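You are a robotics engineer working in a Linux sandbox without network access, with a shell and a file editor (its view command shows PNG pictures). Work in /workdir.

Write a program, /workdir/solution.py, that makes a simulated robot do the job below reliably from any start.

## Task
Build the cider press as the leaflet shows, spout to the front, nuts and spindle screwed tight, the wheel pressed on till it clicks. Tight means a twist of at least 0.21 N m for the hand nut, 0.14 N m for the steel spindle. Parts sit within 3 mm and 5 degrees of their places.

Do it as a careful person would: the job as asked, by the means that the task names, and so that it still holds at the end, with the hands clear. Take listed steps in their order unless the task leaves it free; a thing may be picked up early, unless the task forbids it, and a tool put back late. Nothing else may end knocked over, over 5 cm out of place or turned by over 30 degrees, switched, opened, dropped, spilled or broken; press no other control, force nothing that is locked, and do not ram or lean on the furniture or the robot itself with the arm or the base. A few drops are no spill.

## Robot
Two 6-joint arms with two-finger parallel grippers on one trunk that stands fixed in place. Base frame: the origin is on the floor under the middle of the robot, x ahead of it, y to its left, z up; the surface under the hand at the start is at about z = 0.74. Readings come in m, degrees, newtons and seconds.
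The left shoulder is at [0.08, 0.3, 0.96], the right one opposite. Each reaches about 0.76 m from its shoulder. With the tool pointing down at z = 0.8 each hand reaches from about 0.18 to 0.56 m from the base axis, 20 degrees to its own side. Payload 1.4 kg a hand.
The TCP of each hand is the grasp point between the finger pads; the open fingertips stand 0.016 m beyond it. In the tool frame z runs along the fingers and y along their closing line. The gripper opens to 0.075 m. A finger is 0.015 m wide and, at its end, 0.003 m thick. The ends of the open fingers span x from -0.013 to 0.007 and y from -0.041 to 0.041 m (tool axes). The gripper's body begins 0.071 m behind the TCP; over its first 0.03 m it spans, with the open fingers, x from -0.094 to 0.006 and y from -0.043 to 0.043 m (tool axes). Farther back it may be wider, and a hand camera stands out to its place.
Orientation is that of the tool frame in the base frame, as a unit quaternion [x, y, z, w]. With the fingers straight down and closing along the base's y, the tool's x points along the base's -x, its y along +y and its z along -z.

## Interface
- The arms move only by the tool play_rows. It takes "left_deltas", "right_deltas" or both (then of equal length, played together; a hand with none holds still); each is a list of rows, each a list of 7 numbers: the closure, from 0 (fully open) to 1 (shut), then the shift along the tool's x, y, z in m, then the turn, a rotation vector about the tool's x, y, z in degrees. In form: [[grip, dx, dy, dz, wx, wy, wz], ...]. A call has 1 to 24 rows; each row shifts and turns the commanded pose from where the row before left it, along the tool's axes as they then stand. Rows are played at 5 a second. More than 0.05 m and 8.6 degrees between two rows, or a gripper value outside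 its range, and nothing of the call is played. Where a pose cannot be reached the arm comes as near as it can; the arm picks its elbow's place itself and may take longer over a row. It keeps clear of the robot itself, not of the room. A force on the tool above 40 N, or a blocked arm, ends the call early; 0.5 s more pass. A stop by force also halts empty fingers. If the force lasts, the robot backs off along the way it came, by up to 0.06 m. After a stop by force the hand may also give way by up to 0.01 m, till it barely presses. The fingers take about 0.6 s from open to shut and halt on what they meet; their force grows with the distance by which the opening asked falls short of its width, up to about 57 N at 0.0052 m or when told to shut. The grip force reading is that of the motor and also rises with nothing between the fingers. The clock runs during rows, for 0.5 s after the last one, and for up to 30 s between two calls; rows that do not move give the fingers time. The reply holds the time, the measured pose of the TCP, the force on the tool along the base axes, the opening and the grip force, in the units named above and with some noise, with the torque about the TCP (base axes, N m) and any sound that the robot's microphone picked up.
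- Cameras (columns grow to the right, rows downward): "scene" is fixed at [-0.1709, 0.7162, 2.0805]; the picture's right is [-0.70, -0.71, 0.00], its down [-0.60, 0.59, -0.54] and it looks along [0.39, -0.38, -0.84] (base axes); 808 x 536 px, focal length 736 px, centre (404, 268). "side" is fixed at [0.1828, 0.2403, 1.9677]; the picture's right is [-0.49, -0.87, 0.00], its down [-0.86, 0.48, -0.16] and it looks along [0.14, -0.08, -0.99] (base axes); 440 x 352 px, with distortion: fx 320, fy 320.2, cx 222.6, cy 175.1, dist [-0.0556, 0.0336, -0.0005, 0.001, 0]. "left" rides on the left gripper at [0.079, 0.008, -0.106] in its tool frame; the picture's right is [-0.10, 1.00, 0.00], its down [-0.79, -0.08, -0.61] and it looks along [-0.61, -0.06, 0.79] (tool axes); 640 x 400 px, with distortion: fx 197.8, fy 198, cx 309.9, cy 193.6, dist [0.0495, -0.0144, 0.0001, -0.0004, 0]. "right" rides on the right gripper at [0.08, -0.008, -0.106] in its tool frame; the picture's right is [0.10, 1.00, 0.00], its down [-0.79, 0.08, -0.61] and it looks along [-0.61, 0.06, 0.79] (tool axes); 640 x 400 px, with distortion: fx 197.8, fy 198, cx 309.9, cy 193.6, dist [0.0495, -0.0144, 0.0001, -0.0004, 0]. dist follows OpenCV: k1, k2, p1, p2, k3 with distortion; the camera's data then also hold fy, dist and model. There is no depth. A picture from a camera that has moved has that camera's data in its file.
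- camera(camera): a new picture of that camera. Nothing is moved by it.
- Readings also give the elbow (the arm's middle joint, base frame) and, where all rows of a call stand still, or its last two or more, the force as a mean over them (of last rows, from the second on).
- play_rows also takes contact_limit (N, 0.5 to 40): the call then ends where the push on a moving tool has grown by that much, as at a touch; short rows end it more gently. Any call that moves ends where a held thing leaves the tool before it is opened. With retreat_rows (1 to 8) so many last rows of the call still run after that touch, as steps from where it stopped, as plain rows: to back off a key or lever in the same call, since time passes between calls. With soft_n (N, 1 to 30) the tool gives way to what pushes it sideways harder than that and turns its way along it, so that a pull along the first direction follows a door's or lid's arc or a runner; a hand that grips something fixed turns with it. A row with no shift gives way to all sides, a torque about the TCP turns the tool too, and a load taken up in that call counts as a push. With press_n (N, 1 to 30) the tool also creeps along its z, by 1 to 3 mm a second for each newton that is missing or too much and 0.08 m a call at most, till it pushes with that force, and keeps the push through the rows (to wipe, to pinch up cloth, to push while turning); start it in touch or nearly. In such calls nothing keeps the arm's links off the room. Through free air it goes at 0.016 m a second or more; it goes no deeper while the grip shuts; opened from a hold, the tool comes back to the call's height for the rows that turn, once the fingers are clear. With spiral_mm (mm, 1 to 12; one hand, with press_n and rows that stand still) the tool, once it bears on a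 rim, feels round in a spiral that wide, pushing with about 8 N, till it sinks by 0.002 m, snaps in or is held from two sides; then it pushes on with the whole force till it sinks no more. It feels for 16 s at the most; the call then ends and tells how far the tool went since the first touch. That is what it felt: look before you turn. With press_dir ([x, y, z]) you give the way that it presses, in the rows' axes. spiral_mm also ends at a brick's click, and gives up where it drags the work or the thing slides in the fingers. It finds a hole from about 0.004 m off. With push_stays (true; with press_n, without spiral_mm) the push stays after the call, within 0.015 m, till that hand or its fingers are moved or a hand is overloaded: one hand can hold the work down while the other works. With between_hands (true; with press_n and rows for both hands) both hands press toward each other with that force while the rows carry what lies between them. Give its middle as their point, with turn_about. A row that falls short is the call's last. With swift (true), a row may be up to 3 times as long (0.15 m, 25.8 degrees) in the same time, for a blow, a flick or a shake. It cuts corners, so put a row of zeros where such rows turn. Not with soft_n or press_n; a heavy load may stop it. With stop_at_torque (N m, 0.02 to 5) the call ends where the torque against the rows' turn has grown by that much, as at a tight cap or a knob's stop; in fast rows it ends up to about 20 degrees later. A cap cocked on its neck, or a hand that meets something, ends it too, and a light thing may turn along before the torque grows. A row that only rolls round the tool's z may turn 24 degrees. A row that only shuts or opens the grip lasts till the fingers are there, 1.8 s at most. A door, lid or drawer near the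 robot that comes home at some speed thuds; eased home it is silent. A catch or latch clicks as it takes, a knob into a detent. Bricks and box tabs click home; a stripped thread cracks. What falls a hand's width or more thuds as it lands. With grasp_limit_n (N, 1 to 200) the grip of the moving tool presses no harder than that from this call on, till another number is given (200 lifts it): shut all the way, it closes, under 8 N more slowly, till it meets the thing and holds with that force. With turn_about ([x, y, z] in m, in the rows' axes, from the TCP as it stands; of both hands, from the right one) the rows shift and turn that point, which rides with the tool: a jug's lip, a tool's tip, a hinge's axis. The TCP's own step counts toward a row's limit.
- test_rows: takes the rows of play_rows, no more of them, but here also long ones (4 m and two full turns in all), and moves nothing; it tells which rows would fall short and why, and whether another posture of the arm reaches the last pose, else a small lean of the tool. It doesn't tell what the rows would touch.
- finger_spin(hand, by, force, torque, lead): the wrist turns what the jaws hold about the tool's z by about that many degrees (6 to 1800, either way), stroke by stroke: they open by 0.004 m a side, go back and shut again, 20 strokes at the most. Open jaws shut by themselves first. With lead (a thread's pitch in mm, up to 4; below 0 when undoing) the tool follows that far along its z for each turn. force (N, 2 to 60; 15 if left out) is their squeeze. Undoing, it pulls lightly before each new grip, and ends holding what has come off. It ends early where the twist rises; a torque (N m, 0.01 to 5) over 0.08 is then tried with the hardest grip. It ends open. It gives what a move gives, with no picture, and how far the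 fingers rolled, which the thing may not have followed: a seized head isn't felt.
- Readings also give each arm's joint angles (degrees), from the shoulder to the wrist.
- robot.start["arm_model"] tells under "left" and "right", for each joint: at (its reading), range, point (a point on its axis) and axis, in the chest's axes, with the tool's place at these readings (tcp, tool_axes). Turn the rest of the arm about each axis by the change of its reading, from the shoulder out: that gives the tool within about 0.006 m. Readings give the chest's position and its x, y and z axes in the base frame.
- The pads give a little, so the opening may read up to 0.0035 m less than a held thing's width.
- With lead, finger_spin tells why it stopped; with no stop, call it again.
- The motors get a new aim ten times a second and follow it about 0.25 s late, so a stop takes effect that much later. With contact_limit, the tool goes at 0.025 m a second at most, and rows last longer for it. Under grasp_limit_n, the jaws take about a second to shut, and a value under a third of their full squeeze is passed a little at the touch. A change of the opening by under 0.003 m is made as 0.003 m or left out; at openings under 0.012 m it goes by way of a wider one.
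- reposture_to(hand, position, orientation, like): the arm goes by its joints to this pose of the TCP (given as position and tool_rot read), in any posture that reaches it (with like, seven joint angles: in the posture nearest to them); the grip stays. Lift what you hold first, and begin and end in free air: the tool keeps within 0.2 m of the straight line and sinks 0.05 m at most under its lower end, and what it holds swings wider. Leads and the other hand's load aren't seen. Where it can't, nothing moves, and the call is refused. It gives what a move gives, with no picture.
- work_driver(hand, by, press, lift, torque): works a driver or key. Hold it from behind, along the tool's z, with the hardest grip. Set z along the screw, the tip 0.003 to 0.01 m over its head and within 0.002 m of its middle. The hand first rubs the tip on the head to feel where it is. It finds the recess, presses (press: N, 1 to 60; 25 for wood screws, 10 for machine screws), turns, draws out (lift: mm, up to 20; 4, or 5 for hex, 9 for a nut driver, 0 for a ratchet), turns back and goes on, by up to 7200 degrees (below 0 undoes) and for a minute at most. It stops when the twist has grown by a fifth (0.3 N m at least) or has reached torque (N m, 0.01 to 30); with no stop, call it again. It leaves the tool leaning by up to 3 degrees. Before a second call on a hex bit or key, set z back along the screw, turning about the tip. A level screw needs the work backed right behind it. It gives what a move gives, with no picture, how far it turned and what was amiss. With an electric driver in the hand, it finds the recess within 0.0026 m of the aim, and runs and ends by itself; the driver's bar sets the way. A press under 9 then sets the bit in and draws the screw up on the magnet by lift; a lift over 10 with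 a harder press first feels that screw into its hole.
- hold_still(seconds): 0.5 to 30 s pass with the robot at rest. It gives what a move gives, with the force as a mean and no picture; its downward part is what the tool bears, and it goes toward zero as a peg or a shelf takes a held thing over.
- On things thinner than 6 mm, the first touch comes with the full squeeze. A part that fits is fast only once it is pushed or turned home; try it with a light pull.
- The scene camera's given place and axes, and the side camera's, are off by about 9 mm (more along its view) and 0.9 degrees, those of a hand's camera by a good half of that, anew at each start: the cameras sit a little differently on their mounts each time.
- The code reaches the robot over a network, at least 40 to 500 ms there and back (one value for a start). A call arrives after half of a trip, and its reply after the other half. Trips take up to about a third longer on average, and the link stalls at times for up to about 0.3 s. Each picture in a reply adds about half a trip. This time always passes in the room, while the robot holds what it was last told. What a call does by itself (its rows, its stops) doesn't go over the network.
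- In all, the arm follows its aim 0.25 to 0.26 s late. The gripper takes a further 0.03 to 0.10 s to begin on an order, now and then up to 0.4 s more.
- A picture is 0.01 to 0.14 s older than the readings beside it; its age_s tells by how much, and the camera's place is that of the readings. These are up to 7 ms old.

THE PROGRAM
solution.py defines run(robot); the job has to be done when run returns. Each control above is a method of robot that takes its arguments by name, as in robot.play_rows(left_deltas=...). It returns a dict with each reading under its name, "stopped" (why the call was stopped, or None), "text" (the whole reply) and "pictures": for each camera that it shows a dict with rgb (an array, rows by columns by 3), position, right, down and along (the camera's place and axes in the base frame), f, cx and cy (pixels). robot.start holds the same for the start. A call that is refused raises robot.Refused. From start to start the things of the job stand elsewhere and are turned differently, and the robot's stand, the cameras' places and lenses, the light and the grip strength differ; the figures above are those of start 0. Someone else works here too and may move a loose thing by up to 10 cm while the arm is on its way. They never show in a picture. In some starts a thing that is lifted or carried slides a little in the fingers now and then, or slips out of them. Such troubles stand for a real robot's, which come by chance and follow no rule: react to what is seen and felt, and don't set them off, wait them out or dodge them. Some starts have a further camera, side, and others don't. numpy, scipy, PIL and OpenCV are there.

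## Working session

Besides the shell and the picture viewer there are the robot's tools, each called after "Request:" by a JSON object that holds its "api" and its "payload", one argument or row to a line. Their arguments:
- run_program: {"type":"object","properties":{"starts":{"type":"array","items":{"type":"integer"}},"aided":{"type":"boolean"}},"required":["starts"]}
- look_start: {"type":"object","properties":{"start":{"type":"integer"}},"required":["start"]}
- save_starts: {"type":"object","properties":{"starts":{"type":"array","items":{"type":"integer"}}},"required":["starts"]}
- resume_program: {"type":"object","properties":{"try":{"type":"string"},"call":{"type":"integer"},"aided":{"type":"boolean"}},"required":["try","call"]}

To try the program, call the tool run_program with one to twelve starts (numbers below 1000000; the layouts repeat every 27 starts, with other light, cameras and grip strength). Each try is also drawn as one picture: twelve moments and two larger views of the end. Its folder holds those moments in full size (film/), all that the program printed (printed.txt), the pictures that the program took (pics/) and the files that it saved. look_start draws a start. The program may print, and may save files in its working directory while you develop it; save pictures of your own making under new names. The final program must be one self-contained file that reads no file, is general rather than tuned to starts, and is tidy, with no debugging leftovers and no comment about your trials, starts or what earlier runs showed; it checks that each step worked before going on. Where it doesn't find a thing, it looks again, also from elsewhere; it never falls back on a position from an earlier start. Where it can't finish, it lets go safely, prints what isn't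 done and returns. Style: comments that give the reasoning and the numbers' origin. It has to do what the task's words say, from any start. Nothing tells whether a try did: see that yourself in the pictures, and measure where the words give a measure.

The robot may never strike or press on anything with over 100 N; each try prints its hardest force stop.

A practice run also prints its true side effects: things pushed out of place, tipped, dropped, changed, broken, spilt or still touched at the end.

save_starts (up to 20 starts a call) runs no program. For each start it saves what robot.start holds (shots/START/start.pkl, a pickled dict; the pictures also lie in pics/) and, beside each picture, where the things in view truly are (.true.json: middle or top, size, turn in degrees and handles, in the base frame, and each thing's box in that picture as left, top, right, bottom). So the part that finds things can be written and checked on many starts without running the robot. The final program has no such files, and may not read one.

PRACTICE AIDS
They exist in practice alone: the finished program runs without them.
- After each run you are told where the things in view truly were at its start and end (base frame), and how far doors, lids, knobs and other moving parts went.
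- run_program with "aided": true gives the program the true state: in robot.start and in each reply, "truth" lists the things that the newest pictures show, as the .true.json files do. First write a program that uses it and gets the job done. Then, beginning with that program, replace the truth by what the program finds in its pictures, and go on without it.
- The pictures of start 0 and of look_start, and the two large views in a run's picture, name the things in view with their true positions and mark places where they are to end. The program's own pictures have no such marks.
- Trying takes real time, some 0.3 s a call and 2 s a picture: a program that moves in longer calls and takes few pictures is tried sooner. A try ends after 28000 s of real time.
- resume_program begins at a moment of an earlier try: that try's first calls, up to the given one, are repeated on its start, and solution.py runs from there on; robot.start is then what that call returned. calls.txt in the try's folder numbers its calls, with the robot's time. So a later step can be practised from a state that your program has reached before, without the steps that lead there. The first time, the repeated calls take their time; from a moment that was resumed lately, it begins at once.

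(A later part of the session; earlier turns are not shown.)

```bash
cd /workdir/dev; cat src/60_world.py src/65_search.py src/70_routes.py
```

```text
# --------------------------------------------------------------------------------------
# What is believed about arms and things: one Kalman filter, fed with the edges in pictures.
# --------------------------------------------------------------------------------------

# How far a thing's pose may be off, as a step along and about upright axes through its middle.
SEEN_FROM_AFAR = (0.005, 0.005, 0.0001, 0.05, 0.05, 5)
ROLLING = (0.005, 0.005, 0.003, 8, 8, 8)
NUDGED = (0.002, 0.002, 0, 0, 0, 1.5)
SET_DOWN = (0.002, 0.002, 0.0001, 0.05, 0.05, 3)
CREEP = (0.0004, 0.0004, 0, 0, 0, 0.2)
ASKEW = (0.002, 0.002, 0.003, 2, 2, 2)
SEATED = (0.0006, 0.0006, 0.0004, 0.5, 0.5, 0.8)
# The same in the tool's axes: the pads set the closing line, the rest can slide and swing.
GRIPPED = np.array([0.001, 0.0003, 0.001, 0.6, 2.5, 0.6])
# What a single picture gets wrong about any shape, however many edge points it has.
FIT_ERROR = np.diag(np.array([0.00015, 0.00015, 0.00015, 0.08, 0.08, 0.08]) ** 2)


class Thing:
    """A thing with its pose, which is given in the tool's axes while an arm holds it."""

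    def __init__(self, kind, slot):
        self.kind, self.slot, self.pose, self.holder = kind, slot, None, None
        self.seated, self.lost = False, False
        # How many points of its outline the last picture should show, and the share that it did show.
        self.points, self.match = 0, 0.0
        # In how many pictures running it should have been plain to see, and was not.
        self.misses = 0
        # The share that bears its pose out.  Steel on the grey table shows the fewest edges.
        self.least = 0.35 if kind.shape.stuff[0] == STEEL else 0.45

    def place(self):
        return self.pose if self.holder is None else self.holder.tool() @ self.pose

    def middle(self):
        return apply(self.place(), self.kind.shape.middle)

    def confirmed(self):
        return self.points > 0 and self.match > self.least


class Shot:
    """A hand camera's picture with the robot as it stood."""

    def __init__(self, arm, other):
        self.arm, self.joints, self.width = arm, arm.joints, round(arm.width / MM)
        self.picture = Picture(arm.robot.camera(camera=arm.hand)["pictures"][arm.hand])
        self.other = other.outline()

    def aim(self):
        """Bring the picture's pose up to date with the calibration.  Returns the robot as a scene."""
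        self.picture.pose = self.arm.camera(self.joints)
        return [(hand_shape(self.width), self.arm.tool(self.joints))] + self.other


class World:
    def __init__(self, arms):
        self.arms, self.things, self.rng = arms, [], np.random.default_rng(0)
        self.slots = dict(zip(arms, np.arange(2 * len(ERROR_SPREAD)).reshape(2, -1)))
        self.cov = np.diag(np.tile(ERROR_SPREAD, 2) ** 2)
        self.last_joints = {arm: arm.joints for arm in arms}

    def other(self, arm):
        return self.arms[1 - self.arms.index(arm)]

    def all_of(self, kind):
        return [thing for thing in self.things if thing.kind is kind]

    def scene(self, without=()):
        return [(thing.kind.shape, thing.place()) for thing in self.things if thing not in without]

    def add(self, kind, pose, spread, on=None):
        self.things.append(Thing(kind, np.arange(6) + len(self.cov)))
        self.cov = np.pad(self.cov, (0, 6))
        self.put(self.things[-1], pose, spread, on=on)
        return self.things[-1]

    def put(self, thing, pose, spread, holder=None, on=None):
        """Start afresh with a thing's pose: lying, held by an arm, or sitting on another thing."""
        if thing.holder is not None:
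            thing.holder.held = None
        if holder is not None:
            holder.held = thing
        thing.pose, thing.holder = pose, holder
        carry, source = (np.zeros((6, 6)), thing) if on is None else (carry_step(inverse(pose) @ on.pose), on)
        self.cov[thing.slot] = carry @ self.cov[source.slot]
        self.cov[:, thing.slot] = self.cov[:, source.slot] @ carry.T
        self.loosen(thing, spread)

    def loosen(self, thing, spread, riders=()):
        """Allow for a thing having moved: a held one about the TCP, a lying one about its middle, with its riders."""
        about = np.eye(4) if thing.holder is not None else shift(*thing.middle())
        carry = np.vstack([carry_step(inverse(each.pose) @ about) * spread for each in (thing, *riders)])
        slots = np.concatenate([each.slot for each in (thing, *riders)])
        self.cov[np.ix_(slots, slots)] += carry @ carry.T

    def tie(self, thing, on, off, spread):
        """Take in that a thing sits on another, within `spread` of a place from which it seems to be `off`."""
        tie = np.zeros((6, len(self.cov)))
        tie[:, thing.slot], tie[:, on.slot] = np.eye(6), -carry_step(inverse(thing.pose) @ on.pose)
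        gain = self.cov @ tie.T @ np.linalg.inv(tie @ self.cov @ tie.T + np.diag(spread) ** 2)
        self._change(-gain @ off)
        self.cov -= gain @ tie @ self.cov

    def anchor(self, thing):
        """From now on measure all places from this fixed thing, since a common error of all does no harm."""
        tie = self.cov[:, thing.slot]
        self.cov -= tie @ np.linalg.solve(tie[thing.slot] + np.diag(np.repeat([1e-9, 1e-4], 3)), tie.T)

    def _forget(self, arm, errors, kept):
        slot = self.slots[arm][errors]
        arm.errors[errors] *= kept
        self.cov[slot] *= np.reshape(kept, (-1, 1))
        self.cov[:, slot] *= kept
        self.cov[slot, slot] += (1 - kept ** 2) * ERROR_SPREAD[errors] ** 2

    def _wander(self, arm, joints):
        """The unexplained rest of an arm's error is forgotten over about 15 degrees of travel, its play sooner."""
        turns = np.abs(joints - self.last_joints[arm])
        kept = np.exp(-(size(turns) + 0.3) / 15)
        self._forget(arm, WANDER, kept)
        self._forget(arm, LOOSE, 0.9 * kept * np.exp(-turns / 1.5))
        self.last_joints[arm] = joints

    def _drift(self, arm, place, joints):
        """How each error of an arm moves its tool or camera, as steps in the base frame."""
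        nudges = np.vstack([0 * ERROR_SPREAD, np.diag(ERROR_SPREAD * 0.01)])
        poses = place(np.tile(joints, (len(nudges), 1)), arm.errors + nudges)
        drift = np.zeros((6, len(self.cov)))
        drift[:, self.slots[arm]] = to_step(poses[1:] @ inverse(poses[0])).T / (ERROR_SPREAD * 0.01)
        return drift

    def _ties(self, shot):
        """For each thing, and last for the fingers: how the filter's numbers move it against the camera."""
        camera = self._drift(shot.arm, shot.arm.camera, shot.joints)
        tools = {arm: self._drift(arm, arm.tool, shot.joints if arm is shot.arm else arm.joints) for arm in self.arms}
        ties = []
        for thing in self.things:
            ties.append(carry_step(inverse(thing.place())) @ (tools.get(thing.holder, 0) - camera))
            ties[-1][:, thing.slot] += np.eye(6)
        return ties + [carry_step(inverse(shot.arm.tool(shot.joints))) @ (tools[shot.arm] - camera)]

    def _change(self, change):
        for arm in self.arms:
            arm.errors = arm.errors + change[self.slots[arm]]
        for thing in self.things:
            thing.pose = thing.pose @ from_step(change[thing.slot])

    def steer(self, shot, base):
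        """Match the base's plate by its colour while an arm is still too far off for edges.

        Poses are drawn from what the filter allows, then again and again from round the best of them.
        Returns whether wood was found within the plate's outline and none beside it.
        """
        picture, robot = shot.picture, shot.aim()
        picture.balance(robot)
        wood = (2 * stuff_layers(picture)[WOOD] - 1) * picture.uncovered(robot)
        view, points, signs = inverse(picture.pose) @ base.pose, [], []
        for inward in (-25, -12, -4, 4, 12, 40):
            corners = oblong(inward - PLATE[0], PLATE[0] - inward, inward - PLATE[1], PLATE[1] - inward) * MM
            for one, other in zip(corners, np.roll(corners, 1, 0)):
                # A side that faces the camera ends at the table, the others at the plate's top.
                height = PLATE_TOP * MM * ((inverse(view)[:2, 3] - one) @ (one + other) < 0)
                points += [(*point, height) for point in np.linspace(one, other, 8, endpoint=False)]
                signs += [np.sign(inward)] * 8
        tie = self._ties(shot)[self.things.index(base)]
        allowed = tie @ self.cov @ tie.T
        best = self.rng.multivariate_normal(np.zeros(6), allowed, 100)
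        for _ in range(12):
            steps = self.rng.multivariate_normal(best.mean(0), 1.7 * np.cov(best.T), 1000)
            pixels = picture.pixels(apply(view @ from_step(steps), points))
            shown = picture.sample(pixels, wood) * picture.inside(pixels) * signs
            score = shown.mean(1) - 0.004 * (steps @ np.linalg.inv(allowed) * steps).sum(1)
            best = steps[np.argsort(-score)[:80]]
        if score.max() < 0.55:
            return False
        rough = 2 * np.cov(best.T) + np.diag(np.array([0.001, 0.001, 0.001, 0.3, 0.3, 0.3]) ** 2)
        self._change(self.cov @ tie.T @ np.linalg.solve(allowed + rough, best.mean(0)))
        return True

    def _match(self, shot, index, tie, wider=1):
        allowed = wider ** 2 * (1.5 * tie @ self.cov @ tie.T + 4 * FIT_ERROR)
        return Match(shot.picture, self.scene() + shot.aim(), index, allowed, self.rng)

    def _correct(self, tie, match, error):
        eased = np.linalg.inv(np.eye(6) + match.firm @ error)
        gain = self.cov @ tie.T @ np.linalg.inv(np.eye(6) + eased @ match.firm @ tie @ self.cov @ tie.T) @ eased
        self._change(gain @ match.pull)
        self.cov -= gain @ match.firm @ tie @ self.cov
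        self.cov = (self.cov + self.cov.T) / 2

    def absorb(self, shot, only=None):
        """Correct arms and things by a picture, the plainest first.  What it does not bear out is left as it is."""
        arm, other = shot.arm, self.other(shot.arm)
        self._wander(arm, shot.joints)
        self._wander(other, other.joints)
        shot.picture.balance(self.scene() + shot.aim())
        ties = self._ties(shot)
        fingers = self._match(shot, len(self.things), ties[-1])
        if fingers.share > 0.6 and only is None:
            self._correct(ties[-1], fingers, 9 * FIT_ERROR)
        sizes = [thing.kind.shape.radius / size(thing.middle() - shot.picture.pose[:3, 3]) for thing in self.things]
        for index in sorted(range(len(sizes)), key=lambda k: -sizes[k] * self.things[k].least ** 6):
            thing = self.things[index]
            if only not in (None, thing):
                continue
            if sizes[index] < 0.05:
                thing.points = 0
                continue
            match = self._match(shot, index, ties[index])
            if match.points > 30 and match.share < 0.8 and (thing.kind is BASE or thing.holder is arm):
                # The base cannot move, so the arm has; a held part may have slid in the fingers.
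                again = self._match(shot, index, ties[index], 3)
                if again.share > max(match.share + 0.15, 0.7):
                    match = again
                    if thing.kind is BASE:
                        self.cov[self.slots[arm][-12:], self.slots[arm][-12:]] += 4 * ERROR_SPREAD[-12:] ** 2
                    else:
                        self.loosen(thing, 2 * GRIPPED)
            thing.points, thing.match = match.points, match.share
            if thing.confirmed():
                self._correct(ties[index], match, FIT_ERROR)
                thing.misses = 0
            elif match.points > 50 and match.share < 0.3:
                thing.misses += 1
        shot.aim()

    def look(self, arm):
        shot = Shot(arm, self.other(arm))
        self.absorb(shot)
        return shot
# --------------------------------------------------------------------------------------
# Finding things anywhere on the table, from pictures laid out as if seen from above.
# --------------------------------------------------------------------------------------

CELL = 0.003
# A chart reaches this far beyond where things are sought: half the beam and its surroundings.
RIM = 0.165


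def pattern(shape, rest):
    """Points to know a lying shape by: on its upper edges (with their directions), within it, and beside it."""
    corners = apply(rest, shape.corners)
    x, y = np.meshgrid(*(np.arange(corners[:, k].min() - 0.012, corners[:, k].max() + 0.012, 0.0015) for k in (0, 1)),
                       indexing="ij")
    above = shift(z=TABLE_Z + 4)
    rays = unit(np.stack([x, y, np.full(x.shape, -4.0)], -1).reshape(-1, 3))
    depth = first_hits(above, rays, [(shape, moved(rest, TABLE_Z * UP))])[0]
    height = np.maximum(4 + depth * rays[:, 2], 0).reshape(x.shape).astype(np.float32)
    top = cv2.dilate(height, np.ones((3, 3)))
    slope = [cv2.GaussianBlur(part, (0, 0), 1) for part in np.gradient(height)]
    brink = (top - height > 0.0035) & (np.hypot(*slope) > 0.0005)
    beside = (cv2.dilate(height, np.ones((13, 13))) > 0.002) & (cv2.dilate(height, np.ones((7, 7))) < 0.002)
    rng = np.random.default_rng(0)

    def some(mask, count, *columns):
        return rng.permutation(np.stack([column[mask] for column in columns], 1))[:count]

    within = rng.permutation(apply(rest, shape.cloud))[:20]
    return (some(brink, 130, x, y, top, np.degrees(np.arctan2(slope[1], slope[0]))),
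            np.vstack([some(cv2.erode(height, np.ones((3, 3))) > 0.002, 40, x, y, height), within]),
            some(beside, 50, x, y, np.minimum(cv2.dilate(height, np.ones((13, 13))), 0.03) / 2))


class Chart:
    """A stretch of table as several pictures show it, at any height.  Known things are left blank."""

    def __init__(self, shots, known, middle, half):
        self.x, self.y = (np.arange(middle[k] - half[k] - RIM, middle[k] + half[k] + RIM, CELL) for k in (0, 1))
        self.sources, self.levels = [], {}
        for shot in shots:
            layers = {HIDDEN: shot.picture.uncovered(known + shot.aim()), **stuff_layers(shot.picture)}
            self.sources.append((shot.picture, layers))

    def level(self, stuff, height):
        """At this height: how much each cell looks like the stuff, and the edges there as a doubled angle."""
        height = round(height / 0.005) * 0.005 if height < 0.035 else round(height / 0.015) * 0.015
        if (stuff, height) not in self.levels:
            sums, total = 0, 0.15
            x, y = np.meshgrid(self.x[::4], self.y[::4], indexing="ij")
            for picture, layers in self.sources:
                seen = apply(inverse(picture.pose), np.stack([x, y, np.full(x.shape, TABLE_Z + height)], -1))
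                coarse = np.dstack([picture.pixels(seen), (0.3 / size(seen)) ** 3 * (seen[..., 2] > 0.05)])
                fine = cv2.warpAffine(coarse.astype(np.float32), np.eye(2, 3) * 4, (len(self.y), len(self.x)))
                weight = fine[..., 2] * picture.inside(fine[..., :2]) * picture.sample(fine[..., :2], layers[HIDDEN])
                look = picture.sample(fine[..., :2], layers[stuff])
                along_x, along_y = (cv2.Sobel(look, -1, k, 1 - k) / 4 for k in (0, 1))
                square = along_x ** 2 + along_y ** 2
                edges = np.stack([along_x ** 2 - along_y ** 2, 2 * along_x * along_y]) / (square + 0.08)
                sums = sums + weight * np.vstack([[square / (square + 0.15) if stuff == STEEL else look], edges])
                total = total + weight
            self.levels[stuff, height] = sums / total
        return self.levels[stuff, height]

    def scores(self, shape, rest, yaws):
        """For each yaw, how well a shape that lies in this way matches with its origin at each cell."""
        brink, within, beside = pattern(shape, rest)
        rim = int(RIM / CELL)
        for yaw in yaws:
            score = 0
            for points, share in ((brink, None), (within, 1), (beside, -1)):
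                for point, (i, j) in zip(points, np.round(apply(turn_z(yaw), points[:, :3])[:, :2] / CELL).astype(int)):
                    layers = self.level(shape.stuff[0], point[2])[:, rim + i:i - rim, rim + j:j - rim]
                    if share is None:
                        angle = np.radians(2 * (point[3] + yaw))
                        score += layers[1] * float(np.cos(angle) / len(points))
                        score += layers[2] * float(np.sin(angle) / len(points))
                    else:
                        score += layers[0] * (share / len(points))
            yield score

    def best(self, kind, taken=()):
        """Score and pose of the best match for a kind of thing, off the places that others take up."""
        rim = int(RIM / CELL)
        cells = np.stack(np.meshgrid(self.x[rim:-rim], self.y[rim:-rim], TABLE_Z, indexing="ij"), -1)[:, :, 0]
        barred = np.zeros(cells.shape[:2], np.float32)
        for shape, pose in taken:
            barred += (np.abs(apply(inverse(pose), cells) - shape.middle) < 0.7 * shape.half)[..., :2].all(-1) \
                * (size(cells - apply(pose, shape.middle)) < shape.radius + 0.03)
        sought, best = BOWL if kind is PAN else kind, (-np.inf,)
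        for rest in kind.rests:
            period = 360 / sought.turns if rest[2, 2] > 0.99 else 360
            # From one yaw to the next the thing's far end moves by about three cells.
            count = 1 if period <= 360 / ROUND else int(np.ceil(period * kind.shape.radius / 0.5))
            yaws = np.arange(count) * period / count
            for yaw, score in zip(yaws, self.scores(sought.shape, rest, yaws)):
                cell = np.unravel_index((score - barred).argmax(), score.shape)
                best = max(best, ((score - barred)[cell], yaw, cell, rest), key=lambda match: match[0])
        score, yaw, cell, rest = best
        if kind is PAN:
            # The spout is too small a part of the pan to be matched with the rest.
            yaws = np.arange(0, 360, 3)
            yaw = yaws[np.argmax([spout[cell] for spout in self.scores(SPOUT, rest, yaws)])]
        return score, moved(turn_z(yaw) @ rest, cells[cell])
# --------------------------------------------------------------------------------------
# Keeping clear: of the table, the things, the other arm and the robot's own stand.
# --------------------------------------------------------------------------------------

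STAND_FRONT = 0.13


def clearance(arm, joints, opening, scene, extra=0.0, carried=None):
    """For each posture the least free room, as a share of the room wanted there; under 0 is a collision.

    The room wanted grows from 1.5 mm at the fingertips, which the camera watches, to 9 mm at the rest of
    the arm, and is at least `extra`.  `carried` is a shape with its pose in the tool's axes.
    """
    fingers = finger_points(round(opening / MM))
    cloud = np.zeros((0, 3)) if carried is None else apply(carried[1], carried[0].cloud)
    radii = np.r_[BALLS[:, 4] * MM, fingers[:, 3], np.zeros(len(cloud))]
    wanted = np.r_[np.full(len(BALLS), 9 * MM), 1.5 * MM + 1.2 * fingers[:, 3], np.full(len(cloud), 2 * MM)]
    on_hand = np.r_[BALLS[:, 0] == 6, np.ones(len(radii) - len(BALLS), bool)]
    shares = []
    for chunk in np.array_split(np.arange(len(joints)), 1 + len(joints) // 120):
        links = arm.links(joints[chunk])
        points = np.concatenate([balls_at(links), apply(links[-1], np.vstack([fingers[:, :3], cloud]))], 1)
        room = np.maximum(wanted, np.broadcast_to(extra, len(joints))[chunk, None])
        gaps = np.where(on_hand, np.minimum(points[..., 2] - arm.floor, points[..., 0] - STAND_FRONT), 1)
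        for upper in np.flatnonzero(BALLS[:, 0] == 1):
            gaps = np.minimum(gaps, np.where(on_hand, size(points - points[:, [upper]]) - radii[upper], 1))
        flat, within = points.reshape(-1, 3), (radii + 2.5 * room).ravel()
        for shape, pose in scene:
            close = np.flatnonzero(((flat - apply(pose, shape.middle)) ** 2).sum(1) < (shape.radius + within) ** 2)
            if len(close):
                found = shape.distances(apply(inverse(pose), flat[close]), within[close])
                gaps.ravel()[close] = np.minimum(gaps.ravel()[close], found)
        shares.append(np.minimum((gaps - radii) / room, 2.5).min(1))
    return np.concatenate(shares)


def leaning(place, heading, tilt, roll=0.0):
    """A tool that leans from straight down toward a heading; with roll 0 its camera is underneath."""
    return moved(turn_z(heading) @ turn_y(180 - tilt) @ turn_z(roll), place)


def heading_to(hand, place):
    return np.degrees(np.arctan2(*(place - shoulder(hand)[:3, 3])[..., 1::-1].T))


def travel(one, other):
    """Rough measure of the way between two postures, in tens of degrees of a large joint."""
    return size((one - other) * [1, 1, 1, 0.5, 0.5, 0.35]) / 10


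def route(arm, goal, scene, opening, spare, rng):
    """Postures that lead to the goal with some room to spare, less only near the two ends.  None if there are none."""
    carried = arm.cargo()
    ends = np.array([arm.joints, goal])
    tools = arm.tool(ends)
    least = np.minimum(clearance(arm, ends, opening, scene, carried=carried) - 0.1, 0.9)

    def is_free(one, other):
        joints = np.linspace(one, other, 4 + int(7 * travel(one, other)))
        steps = to_step((inverse(tools)[:, None] @ arm.tool(joints)).reshape(-1, 4, 4))
        away = (size(steps[:, :3]) + 0.002 * size(steps[:, 3:])).reshape(2, -1)
        needed = np.minimum(least[:, None] + 15 * np.maximum(away - 0.02, 0), 0.9).min(0)
        extra = spare * np.minimum(away.min(0) / 0.06, 1)
        return all((clearance(arm, joints[k::3], opening, scene, extra[k::3], carried) > needed[k::3]).all()
                   for k in range(3))

    stops = []
    for tool in tools:
        inward = -unit((tool[:3, 3] - shoulder(arm.hand)[:3, 3]) * [1, 1, 0])
        for way in (inward, -tool[:3, 2], np.array([-1.0, 0, 0])):
            stops += [moved(tool, up * UP + back * way) for up, back in
                      ((0.05, 0), (0.13, 0), (0.02, 0.07), (0.07, 0.06), (0.16, 0.08), (0.04, 0.16), (0.22, 0.15))
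                      if back or way is inward]
        stops += [moved(tool, 0.035 * turn_z(heading)[:3, 0] + 0.008 * UP) for heading in range(0, 360, 45)]
    blend = ends[0] + rng.random((30, 1)) * (ends[1] - ends[0])
    raised = blend + rng.normal([0, -22, 8, 0, 0, 0], [8, 14, 18, 18, 12, 12], (30, 6))
    nodes = np.vstack([arm.joints_to(np.array(stops)), raised])
    nodes = nodes[np.isfinite(strain(nodes))]
    nodes = np.vstack([ends, nodes[clearance(arm, nodes, opening, scene, spare / 2, carried) > 0.9]])
    # Shortest way first; a leg is checked only when it is about to be used.
    queue, before = [(0.0, 0.0, 0, 0)], {}
    for _ in range(1500):
        if not queue:
            break
        _, cost, node, last = heapq.heappop(queue)
        if node in before or (node and not is_free(nodes[last], nodes[node])):
            continue
        before[node] = last
        if node == 1:
            path = [1]
            while before[path[-1]]:
                path.append(before[path[-1]])
            return nodes[path[::-1]]
        for k in set(range(len(nodes))) - set(before):
            further = cost + travel(nodes[node], nodes[k]) + 0.5
            heapq.heappush(queue, (further + 2 * travel(nodes[k], goal), further, k, node))
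    return None


def viewpoint(arm, target, distance, scene, rng, unlike=(), extra=0.025):
    """A free posture from which the camera sees the target unhidden, unlike the given postures if it can be."""
    count = 500
    # The fingers hide the lower half of the picture; its free part lies round this ray in the tool's axes.
    rays = unit(np.c_[np.full(count, -0.2), rng.uniform(-0.35, 0.35, count), np.ones(count)])
    ahead = arm.mount[:3, 3] + rays * distance * rng.uniform(0.85, 1.2, (count, 1))
    tools = leaning(target, heading_to(arm.hand, target) + rng.uniform(-70, 70, count), rng.uniform(-15, 65, count),
                    rng.uniform(-95, 95, count)) @ shift(*-ahead.T)
    joints = arm.joints_to(tools)
    cost = strain(joints) + 0.1 * travel(joints, arm.joints) + 0.02 * lean_of(tools @ turn_x(180))
    for seen in unlike:
        cost = cost + 4 * np.exp(-travel(joints, seen) / 3)
    best = np.argsort(cost)[:min(np.isfinite(cost).sum(), 120)]
    if len(best):
        for k in best[clearance(arm, joints[best], WIDEST, scene, extra, arm.cargo()) > 1]:
            eye = arm.camera(joints[k])[:3, 3]
            sight = target - eye
            if first_hits(shift(*eye), unit(sight)[None], scene)[0][0] > size(sight) - 0.03:
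                return joints[k]
    return None
```

```bash
cd /workdir/dev; cat src/75_holds.py src/80_survey.py
```

```text
# --------------------------------------------------------------------------------------
# Choosing how to hold a part.  Upright the tool reaches only 0.49 m, so it has to lean, and it
# can lean only about the closing line.  A hold must suit both ends of the part's way.
# --------------------------------------------------------------------------------------

# A hand comes in along its fingers from this far.
STANDOFF = 0.04
# A part is carried to this far above where it meets its seat.
ABOVE = 0.012
# Above this cost a way is cramped enough to be worth setting the part down for another hold.
AWKWARD = 7.0


@functools.cache
def holds_of(kind):
    """Every way to hold a kind of part: the grip of each, and the tool's pose in the part's frame."""
    turns = (turn_y(np.arange(0, 360, 3))[:, None] @ turn_z(np.array([0, 180]))).reshape(-1, 4, 4)
    return np.repeat(kind.grips, len(turns)), np.concatenate([grip.pose @ turns @ shift(z=-grip.depth) for grip in kind.grips])


def lean_cost(tools):
    """The more a tool leans, the longer is the lever of a downward push on its soft wrist."""
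    return 0.3 * (lean_of(tools @ turn_x(180)) / 45) ** 2


def effort(arm, kind, tools, grips, pose, rise, scene, enough=0.55):
    """Cost of each tool pose at a part that has this pose: coming in, backing off, and lifting by `rise`."""
    cost = lean_cost(tools) + [grip.cost / 2 for grip in grips]
    hardest, least = np.zeros(len(tools)), np.full(len(tools), np.inf)
    for back, up in ((0, 0), (STANDOFF, 0), (0, rise), (STANDOFF / 2, 0), (0, rise / 2)):
        left = np.flatnonzero(np.isfinite(hardest) & (least > enough))
        if not len(left):
            break
        joints = arm.joints_to(moved(tools[left] @ shift(z=-back), up * UP))
        hardest[left] = np.maximum(hardest[left], strain(joints))
        for grip in set(grips[left]):
            own = np.isfinite(hardest[left]) & (grips[left] == grip)
            if own.any():
                room = clearance(arm, joints[own], grip.width if up else grip.opening,
                                 scene + [(kind.shape, pose)] * (not up))
                least[left[own]] = np.minimum(least[left[own]], room)
    return np.where(least > enough, cost + hardest + 2 * np.maximum(1.6 - least, 0) ** 2, np.inf)


class Site:
    """A pose at which an arm takes or leaves a part, with the cost and the part's best turn for each hold."""

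    def __init__(self, arm, kind, pose, rise, scene, chosen=None, turns=None):
        grips, holds = holds_of(kind)
        self.arm, self.pose, self.rise = arm, pose, rise
        tools = (pose @ (kind.alike if turns is None else turns))[:, None] @ holds
        # The calibration shifts the joints by a few degrees at most, so the plain model can sort out the rest.
        plain = joints_for(arm.hand, tools)
        worth = ((plain > LOW - 2) & (plain < HIGH + 2)).all(-1) & (plain[..., 2] > STRAIGHT + 0.1)
        turn, hold = np.nonzero(worth if chosen is None else worth & chosen)
        self.costs = np.full(worth.shape, np.inf)
        self.costs[turn, hold] = effort(arm, kind, tools[turn, hold], grips[hold], pose, rise, scene)
        self.cost, self.turn = self.costs.min(0), self.costs.argmin(0)


class InHand:
    """Stands in for the site at which to take a part that is held already."""

    def __init__(self, thing):
        self.arm, kind = thing.holder, thing.kind
        steps = to_step((thing.pose @ kind.alike[:, None] @ holds_of(kind)[1]).reshape(-1, 4, 4))
        off = (size(steps[:, :3]) + 0.002 * size(steps[:, 3:])).reshape(kind.turns, -1).min(0)
        self.cost = np.where(off == off.min(), 0, np.inf)
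# --------------------------------------------------------------------------------------
# Getting about, and getting to know the table.
# --------------------------------------------------------------------------------------

# High up and out to its own side, an arm is in nobody's way or view.
PARKED = {hand: np.array([52 * side, -8, 85, 55, 0, 0]) for hand, side in SIDE.items()}


def missing(thing):
    thing.lost = True
    return Trouble(f"the {thing.kind.name} is not where it was")


class Bench:
    def __init__(self, robot):
        self.arms = [Arm(robot, hand) for hand in SIDE]
        self.world = World(self.arms)
        self.rng = np.random.default_rng(0)
        # All that is taken for granted of the base: it stands somewhere within reach, about square to the robot.
        self.base = self.world.add(BASE, shift(0.57, 0.05, TABLE_Z), (0.08, 0.14, 0.0001, 0.01, 0.01, 8))

    def look(self, arm):
        return self.world.look(arm)

    def obstacles(self, arm, without=()):
        return self.world.scene([arm.held, *without]) + self.world.other(arm).outline()

    def go(self, arm, joints, opening=None):
        """Go to a posture by a free way, and the more slowly the narrower that is."""
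        arm.pin()
        opening = arm.opening if opening is None else opening
        width = max(opening, arm.width) if arm.held is None else arm.width
        for spare, pace in ((0.015, 1.0), (0.008, 0.6), (0.004, 0.35)):
            stops = route(arm, joints, self.obstacles(arm), width, spare, self.rng)
            if stops is not None:
                return arm.follow(stops, pace * (1.0 if arm.held is None else 0.7), opening=opening)
        raise Trouble(f"no free way was found for the {arm.hand} arm")

    def is_parked(self, arm):
        return travel(arm.joints, PARKED[arm.hand]) < 0.5

    def park(self, arm):
        if not self.is_parked(arm):
            self.go(arm, PARKED[arm.hand])

    def view(self, arm, target, distance, unlike=()):
        """A picture of a place, or None if this arm cannot see it."""
        for farther in (1, 1.2, 1.45):
            joints = viewpoint(arm, np.asarray(target), distance * farther, self.obstacles(arm), self.rng, unlike)
            if joints is not None:
                self.go(arm, joints, WIDEST if arm.held is None else None)
                return Shot(arm, self.world.other(arm))
        return None

    def get_clear(self, arm):
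        """After a mishap: open an empty hand and draw it back, then go straight up till there is room."""
        arm.pin(arm.read)
        tool = arm.tool()
        if arm.held is None and arm.opening == 0:
            arm.set_fingers(arm.width + 0.012)
        if arm.held is None and np.isfinite(strain(arm.joints_to(tool @ shift(z=-STANDOFF)))):
            arm.follow(arm.line(tool := tool @ shift(z=-STANDOFF)), 0.3)
        heights = np.arange(0.03, 0.14, 0.01)
        joints = arm.joints_to(moved(tool, heights[:, None] * UP))
        room = clearance(arm, joints, arm.width, self.obstacles(arm), 0.01, arm.cargo())
        room = np.where(np.isfinite(strain(joints)), np.minimum(room, 1), -np.inf)
        if np.isfinite(room.max()):
            arm.follow(arm.line(arm.tool(joints[room.argmax()])), 0.2, free=False)

    def views_of(self, target, distance, seen):
        """Pictures of a place from ever new sides, by the nearer arm if it can.  `seen` gathers them."""
        for arm in sorted(self.arms, key=lambda arm: size(target - shoulder(arm.hand)[:3, 3]) + (arm.held is not None)):
            for _ in range(3):
                if size(target - shoulder(arm.hand)[:3, 3]) > 0.85 + distance / 2:
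                    break
                self.park(self.world.other(arm))
                shot = self.view(arm, target, distance, [shot.joints for shot in seen if shot.arm is arm])
                if shot is None:
                    break
                self.world.absorb(shot)
                seen.append(shot)
                yield shot

    def confirm(self, thing, seen):
        """Whether one of two close pictures clearly shows a thing where it is thought to be."""
        views = self.views_of(thing.middle(), 0.18 + 0.6 * thing.kind.shape.radius, seen)
        return any(thing.points > 20 and thing.match > thing.least + 0.2 for _ in itertools.islice(views, 2))

    def find(self, thing):
        """Look for a thing: where it was, then round that place, then all over the table."""
        kind, before, last, shots, wrong = thing.kind, thing.pose, thing.middle(), [], []
        self.world.loosen(thing, NUDGED)
        found = self.confirm(thing, shots)
        for middle, half in ((last, (0.14, 0.14)), (last, (0.2, 0.2)), self.whole_table()):
            if found:
                break
            thing.seated = False
            if middle is last:
                list(itertools.islice(self.views_of(last * [1, 1, 0] + TABLE_Z * UP, 0.2 + half[0], shots), 2))
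            else:
                shots += [shot for arm in self.arms for shot in self.look_over(arm)]
            chart = Chart(shots, self.world.scene([thing]), middle, half)
            for _ in range(3):
                score, pose = chart.best(kind, self.world.scene([thing]) + wrong)
                self.world.put(thing, pose, ROLLING if kind is SPINDLE else SEEN_FROM_AFAR)
                for shot in shots[-6:]:
                    self.world.absorb(shot, thing)
                found = self.confirm(thing, shots)
                self.report("find %s %.2f %s %s" % (kind.name, score, thing.middle().round(3), found), thing, None, self.arms[0])
                if found:
                    break
                wrong.append((kind.shape, pose))
        if not found:
            self.world.put(thing, before, ASKEW)
            raise Trouble(f"the {kind.name} was not found")
        thing.lost, thing.misses = False, 0

    def calibrate(self, arm):
        """Learn an arm's errors from the fixed base, seen in postures as unlike as can be."""
        # The base is still bare, so a picture counts only if it shows nearly all the edges that it should.
        shots, good, usual, self.base.least = [], 0, self.base.least, 0.72
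        for _ in range(14):
            target = self.base.pose[:3, 3] + self.rng.normal(0, 0.03 if good else 0.06, 3) * [1, 1, 0]
            shot = self.view(arm, target, 0.43 if good < 2 else 0.38, [shot.joints for shot in shots])
            if shot is not None:
                shots.append(shot)
                if good >= 3 or self.world.steer(shot, self.base):
                    self.world.absorb(shot)
                    good += self.base.confirmed()
            if good == 5:
                self.base.least = usual
                return shots
        raise Trouble(f"the {arm.hand} camera did not find the base")

    def whole_table(self):
        """Middle and half sizes of the stretch of table round the base that an arm could reach."""
        return self.base.pose[:3, 3] - (0.03, 0, 0), (0.26, 0.64)

    def look_over(self, arm):
        """Pictures of the arm's own half of the table, each so far ahead of the base and to the side of it."""
        shots = []
        self.park(self.world.other(arm))
        for ahead, aside in ((-0.17, 0.05), (-0.13, 0.27), (0.1, 0.25), (0.05, 0.47), (-0.13, 0.47)):
            shot = self.view(arm, self.base.pose[:3, 3] + [ahead, aside * SIDE[arm.hand], 0], 0.37)
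            if shot is not None:
                self.world.absorb(shot)
                shots.append(shot)
        return shots

    def add(self, kind, pose):
        if kind is FULL_RACK:
            rack = self.world.add(RACK, pose, SEEN_FROM_AFAR)
            for slot in RACK_SLOTS:
                self.world.add(STAVE, pose @ shift(*slot[:3, 3] * MM), SEATED, on=rack)
        else:
            self.world.add(kind, pose, ROLLING if kind is SPINDLE else SEEN_FROM_AFAR)

    def table_outline(self):
        """What is surely table: all that lies between the things.  The spindle may have rolled over the edge."""
        corners = [apply(thing.pose, thing.kind.shape.corners) for thing in self.world.things if thing.kind is not SPINDLE]
        return ConvexHull(np.vstack(corners)[:, :2]).equations

    def survey(self):
        shots = []
        for arm in self.arms:
            # Back and up is free: the arm came from there, and the rods stand farther out.
            arm.pin(moved(arm.read, (-0.04, 0, 0.11)))
        for arm in self.arms:
            self.park(self.world.other(arm))
            shots += self.calibrate(arm) + self.look_over(arm)
        self.world.anchor(self.base)
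        # Steel is grey like the table and known only by edges, so it is sought when the rest can be left out.
        for kinds in ((FULL_RACK, BEAM, HOOP, RING, RAM, WHEEL, CUP, NUT, NUT), (PAN,), (SPINDLE,)):
            chart, first = Chart(shots, self.world.scene(), *self.whole_table()), len(self.world.things)
            for kind in kinds:
                self.add(kind, chart.best(kind, self.world.scene())[1])
            borne_out = np.zeros(len(self.world.things))
            for shot in shots:
                self.world.absorb(shot)
                borne_out += [thing.points > 20 and thing.match > thing.least + 0.2 for thing in self.world.things]
            for thing, count in list(zip(self.world.things, borne_out))[first:]:
                thing.lost = count < 2 and thing.kind.grips and thing.kind is not STAVE
        for thing in self.world.things:
            thing.misses = 0
        for arm in self.arms:
            arm.floor = TABLE_Z
        self.table = self.table_outline()
```

```bash
cd /workdir/dev; cat src/85_handling.py
```

```text
# --------------------------------------------------------------------------------------
# Taking parts and setting them into their seats.
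# --------------------------------------------------------------------------------------

# The narrowest lead-ins take about a millimetre.
AIM = 0.0008


class Seat:
    """A part's place on another thing, in mm.

    The two first meet when the part is `entry` over that place.  From `free` over it the part is guided
    well enough to slide home by its weight.  There it can shift by `play` and lean by `sway` degrees.
    A part that `spins` fits in any turn.
    """

    def __init__(self, kind, on, pose, entry, free=0, play=0.4, sway=0.3, spins=False, thread=None):
        self.kind, self.on, self.relative = kind, on, moved(pose, pose[:3, 3] * (MM - 1))
        self.entry, self.free, self.play, self.sway = entry * MM, free * MM, play * MM, sway
        self.spins, self.thread = spins, thread
        self.turns = turn_z(np.arange(ROUND) * 360 / ROUND) if spins else kind.alike
        self.rise = self.entry - self.free + ABOVE
        # The part that is meant for it, and the turn in which that goes in.
        self.thing, self.turn = None, np.eye(4)
        self.done, self.failures = False, 0

    def pose(self, height=0.0):
        return moved(self.on.pose @ self.relative @ self.turn, height * UP)

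    def site(self, arm, scene):
        return Site(arm, self.kind, self.pose(self.free), self.rise, scene, None, self.turns)

    def misfit(self, thing):
        """The step from the seat to the thing, in the turn in which it is nearest."""
        steps = to_step(inverse(self.pose() @ self.turns) @ thing.place())
        return steps[size(steps[:, 3:]).argmin()]

    def has(self, thing):
        """Whether a thing has passed the seat's mouth."""
        off = self.misfit(thing)
        return off[2] < (self.free + min(self.entry, 0.016)) / 2 and size(off[:2]) < 0.004 + self.play \
            and size(off[3:5]) < 12

    def fits(self, thing):
        """Whether a thing is home, as far as a picture tells: to about 2 mm and 2.5 degrees."""
        off = self.misfit(thing)
        return self.has(thing) and off[2] < 0.0022 and size(off[3:5]) < 2.5 + 1.5 * self.sway


class Handler(Bench):
    def look_at_held(self, thing, slide=1.0):
        """See how a thing sits between the fingers.  It may have slid, so the search widens till it is found."""
        self.world.loosen(thing, slide * GRIPPED)
        shot = self.look(thing.holder)
        for wider in (3, 6):
            if thing.points > 20 and thing.match < thing.least + 0.15:
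                self.world.loosen(thing, wider * GRIPPED)
                self.world.absorb(shot, thing)
        if thing.holder.is_empty():
            raise Trouble(f"the {thing.kind.name} has slipped out of the fingers")

    def reach_for(self, thing, arm, grip, hold):
        """Bring the open fingers round a thing, looking on the way.  `hold` is the tool's pose in its frame."""

        def tool(back):
            return thing.place() @ hold @ shift(z=-back)

        if thing.holder is None:
            self.park(self.world.other(arm))
        self.go(arm, arm.joints_to(tool(STANDOFF)), grip.opening)
        if thing.holder is None and not thing.seated:
            self.world.loosen(thing, NUDGED)
        for back in (STANDOFF, 0.02, 0):
            if back < STANDOFF:
                arm.follow(arm.line(tool(back)), 0.5)
                arm.settle(tool(back), 0.0012)
            self.look(arm)
            if not thing.confirmed() and (back == STANDOFF or thing.points > 30):
                raise missing(thing)
        arm.settle(tool(0), AIM)
        arm.grip = grip

    def shut_on(self, thing, arm, force=200):
        arm.set_fingers(0, grasp_limit_n=force)
        if arm.is_empty() or not -0.0045 < arm.width - arm.grip.width < 0.0035:
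            thing.lost = thing.holder is None
            raise Trouble(f"the fingers closed to {arm.width / MM:.0f} mm on the {thing.kind.name}")

    def take(self, thing, site, hold):
        """Grip a thing in the given way, lift it, and see how it sits between the fingers."""
        arm, giver, kind = site.arm, thing.holder, thing.kind
        if giver is arm:
            return
        grips, holds = holds_of(kind)
        grip, turn = grips[hold], kind.alike[site.turn[hold]]
        self.reach_for(thing, arm, grip, turn @ holds[hold])
        self.shut_on(thing, arm)
        # The pads bring the gripped faces square to the closing line and to its middle.
        faces = inverse(arm.tool()) @ thing.place() @ turn @ grip.pose
        square = from_step(np.r_[0, 0, 0, np.degrees(np.cross(faces[:3, 1], [0, np.sign(faces[1, 1]), 0]))])
        faces = moved(square @ moved(faces, -faces[:3, 3]), faces[:3, 3] * [1, 0, 1])
        self.world.put(thing, faces @ inverse(turn @ grip.pose), GRIPPED, holder=arm)
        thing.seated = False
        if giver is None:
            arm.follow(arm.line(moved(arm.tool(), site.rise * UP)), 0.3, free=False)
        else:
            self.back_off(giver)
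        self.look_at_held(thing, 0)

    def back_off(self, arm):
        arm.set_fingers(arm.grip.opening)
        arm.follow(arm.line(arm.tool() @ shift(z=-STANDOFF)), 0.5)

    def carry_to(self, thing, seat):
        """Carry a held thing to above its seat, in the best of the turns in which it fits there."""
        arm, kind = thing.holder, thing.kind
        tools = seat.pose(seat.free) @ seat.turns @ inverse(thing.pose)
        self.park(self.world.other(arm))
        costs = effort(arm, kind, tools, np.repeat(arm.grip, len(tools)), seat.pose(seat.free), seat.rise,
                       self.obstacles(arm), 0.1)
        if not np.isfinite(costs.min()):
            raise Trouble(f"the {kind.name} cannot be brought to its place as it is held")
        seat.turn = seat.turn @ seat.turns[costs.argmin()]
        self.go(arm, arm.joints_to(moved(tools[costs.argmin()], seat.rise * UP)))

    def hover(self, thing, entry):
        """Bring a held thing to where the shoulder alone will lower it to this pose, till a picture shows it there."""
        arm = thing.holder
        for attempt in range(6):
            self.look_at_held(thing, attempt == 0)
            foot = thing.pose[:3, 3]
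            tool = arm.raised(entry() @ inverse(thing.pose), foot, 0.0055)
            if not arm.settle(tool, AIM * (1 + 0.15 * attempt), foot, 0.0022):
                return

    def enter(self, thing, seat):
        """One try to lower a held thing into its seat."""
        arm = thing.holder

        def way(side, aside, lean, height):
            return seat.pose(height) @ shift(side * aside) @ turn_y(side * lean)

        # The ends of a slot have no lead-in.  So a stave goes in by one corner and then slides to that end:
        # the far one, where the wrist's give takes it anyway, unless leaning that way overstretches the arm.
        side = np.sign((thing.place()[:3, 3] - arm.links()[3][:3, 3]) @ seat.pose()[:3, 0]) * (thing.kind is STAVE)
        side = min((side, -side), key=lambda choice: (choice != side) * 0.6 + strain(
            arm.joints_to(way(choice, -0.002, 2.5, seat.entry + 0.005) @ inverse(thing.pose))))
        self.hover(thing, lambda: way(side, -0.002, 2.5, seat.entry - 0.001))
        self.report("hover", thing, seat)
        dip = seat.pose(seat.entry - 0.001)[2, 3] - thing.place()[2, 3]
        stops = [arm.raised(arm.tool(), thing.pose[:3, 3], dip)]
        stops += [way(side, 0.0007, 2, seat.entry - 0.004) @ inverse(thing.pose)] * abs(int(side))
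        stops += [seat.pose(seat.free) @ inverse(thing.pose)]
        for start, stop in zip([arm.tool()] + stops, stops):
            # A joint that is turned back at once overshoots, so the way goes on from where the thing has got to.
            if arm.tool()[2, 3] > stop[2, 3] - 0.002:
                arm.follow(arm.line(stop, start), 0.08 + 2 * size((stop - start)[:3, 3]), free=False)
            self.report("down", thing, seat)

    def is_in(self, thing, seat):
        """Look whether a held thing has passed the mouth of its seat.  Touching the pan may have shifted that."""
        if seat.on.kind in (PAN, RING):
            pan, *riders = [each for kind in (PAN, RING, STAVE) for each in self.world.all_of(kind) if each.seated]
            self.world.loosen(pan, CREEP, riders)
        self.look_at_held(thing, 0.5)
        self.report("look", thing, seat)
        return seat.has(thing)

    def coax(self, thing):
        """Rub a thing that has caught round in a widening spiral with a light push, so that it finds its way in."""
        arm, turns = thing.holder, np.linspace(0, 1, 21)[1:]
        radii = 0.0022 * np.minimum(np.minimum(2.5 * turns, 1), 8 * (1 - turns))
        tools = moved(arm.tool(), turn_z(900 * turns)[:, :3, 0] * radii[:, None] - 0.003 * turns[:, None] * UP)
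        arm.follow(arm.joints_to(tools), 0.05, free=False, press=1.5)
        arm.push([0.7, 0])

    def insert(self, thing, seat):
        """Get a held thing into its seat.  Where it catches, coax it; failing that, lift it and aim anew."""
        arm = thing.holder
        for _ in range(6):
            self.enter(thing, seat)
            if self.is_in(thing, seat):
                return
            self.coax(thing)
            if self.is_in(thing, seat):
                return
            rise = max(seat.entry + 0.007 - seat.misfit(thing)[2], 0.004)
            arm.follow(arm.line(moved(arm.tool(), rise * UP)), 0.15, free=False)
            arm.pin()
        raise Trouble(f"the {thing.kind.name} did not go into its seat")

    def off_axis(self, pose):
        return (pose - self.base.pose)[:3, 3] * [1, 1, 0]

    def centre(self, thing, seat):
        """Bring a held thing onto the axis of the press, within the play of its seat, just short of resting there."""
        arm = thing.holder
        for attempt in range(5):
            off = seat.misfit(thing)
            if size(self.off_axis(thing.place())) < 0.0007 + 0.00015 * attempt and off[2] < seat.free + 0.002:
                return
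            home = thing.place() @ inverse(from_step(off))
            goal = moved(home, seat.free * UP - self.off_axis(home))
            arm.settle(goal @ inverse(thing.pose), 0.0005, thing.pose[:3, 3], 0.0015, 2, free=False)
            self.is_in(thing, seat)

    def press_home(self, thing):
        """Push ever harder till a click is heard.  Push fits take up to 25 N, and the joints' friction about 5."""
        arm = thing.holder
        joints, force = arm.joints, 0
        while not any(sound in arm.sounds for sound in ("snap", "click")) and force < 36:
            force += 4
            arm.push([force - 2, force, force], joints=joints)
            self.report("press %d" % force, thing, None)
        arm.push([*np.linspace(force, 0, 6), 0], joints=joints)
        if not any(sound in arm.sounds for sound in ("snap", "click")):
            raise Trouble(f"the {thing.kind.name} did not click")

    def let_go(self, thing, seat):
        """Open the hand, draw it back, and see that the thing sits as it should."""
        arm = thing.holder
        # Like turns cannot be told apart, so the part's frame may as well be that of its seat.
        seat.turn = seat.turn @ turn_z(yaw_of(inverse(seat.pose()) @ thing.place())) if seat.spins else np.eye(4)
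        self.world.put(thing, seat.pose(), ASKEW, on=seat.on)
        self.back_off(arm)
        for _ in itertools.chain([self.look(arm)], itertools.islice(self.views_of(thing.middle(), 0.25, []), 3)):
            self.report("left", thing, seat, arm)
            if thing.confirmed() and seat.fits(thing):
                play, twist = seat.play + 0.0002, 90 if seat.spins else 1.5
                self.world.tie(thing, seat.on, seat.misfit(thing), (play, play, 0.0005, seat.sway, seat.sway, twist))
                thing.seated = True
                return
            self.world.loosen(thing, ASKEW)
        raise Trouble(f"the {thing.kind.name} sits askew") if thing.confirmed() else missing(thing)
```

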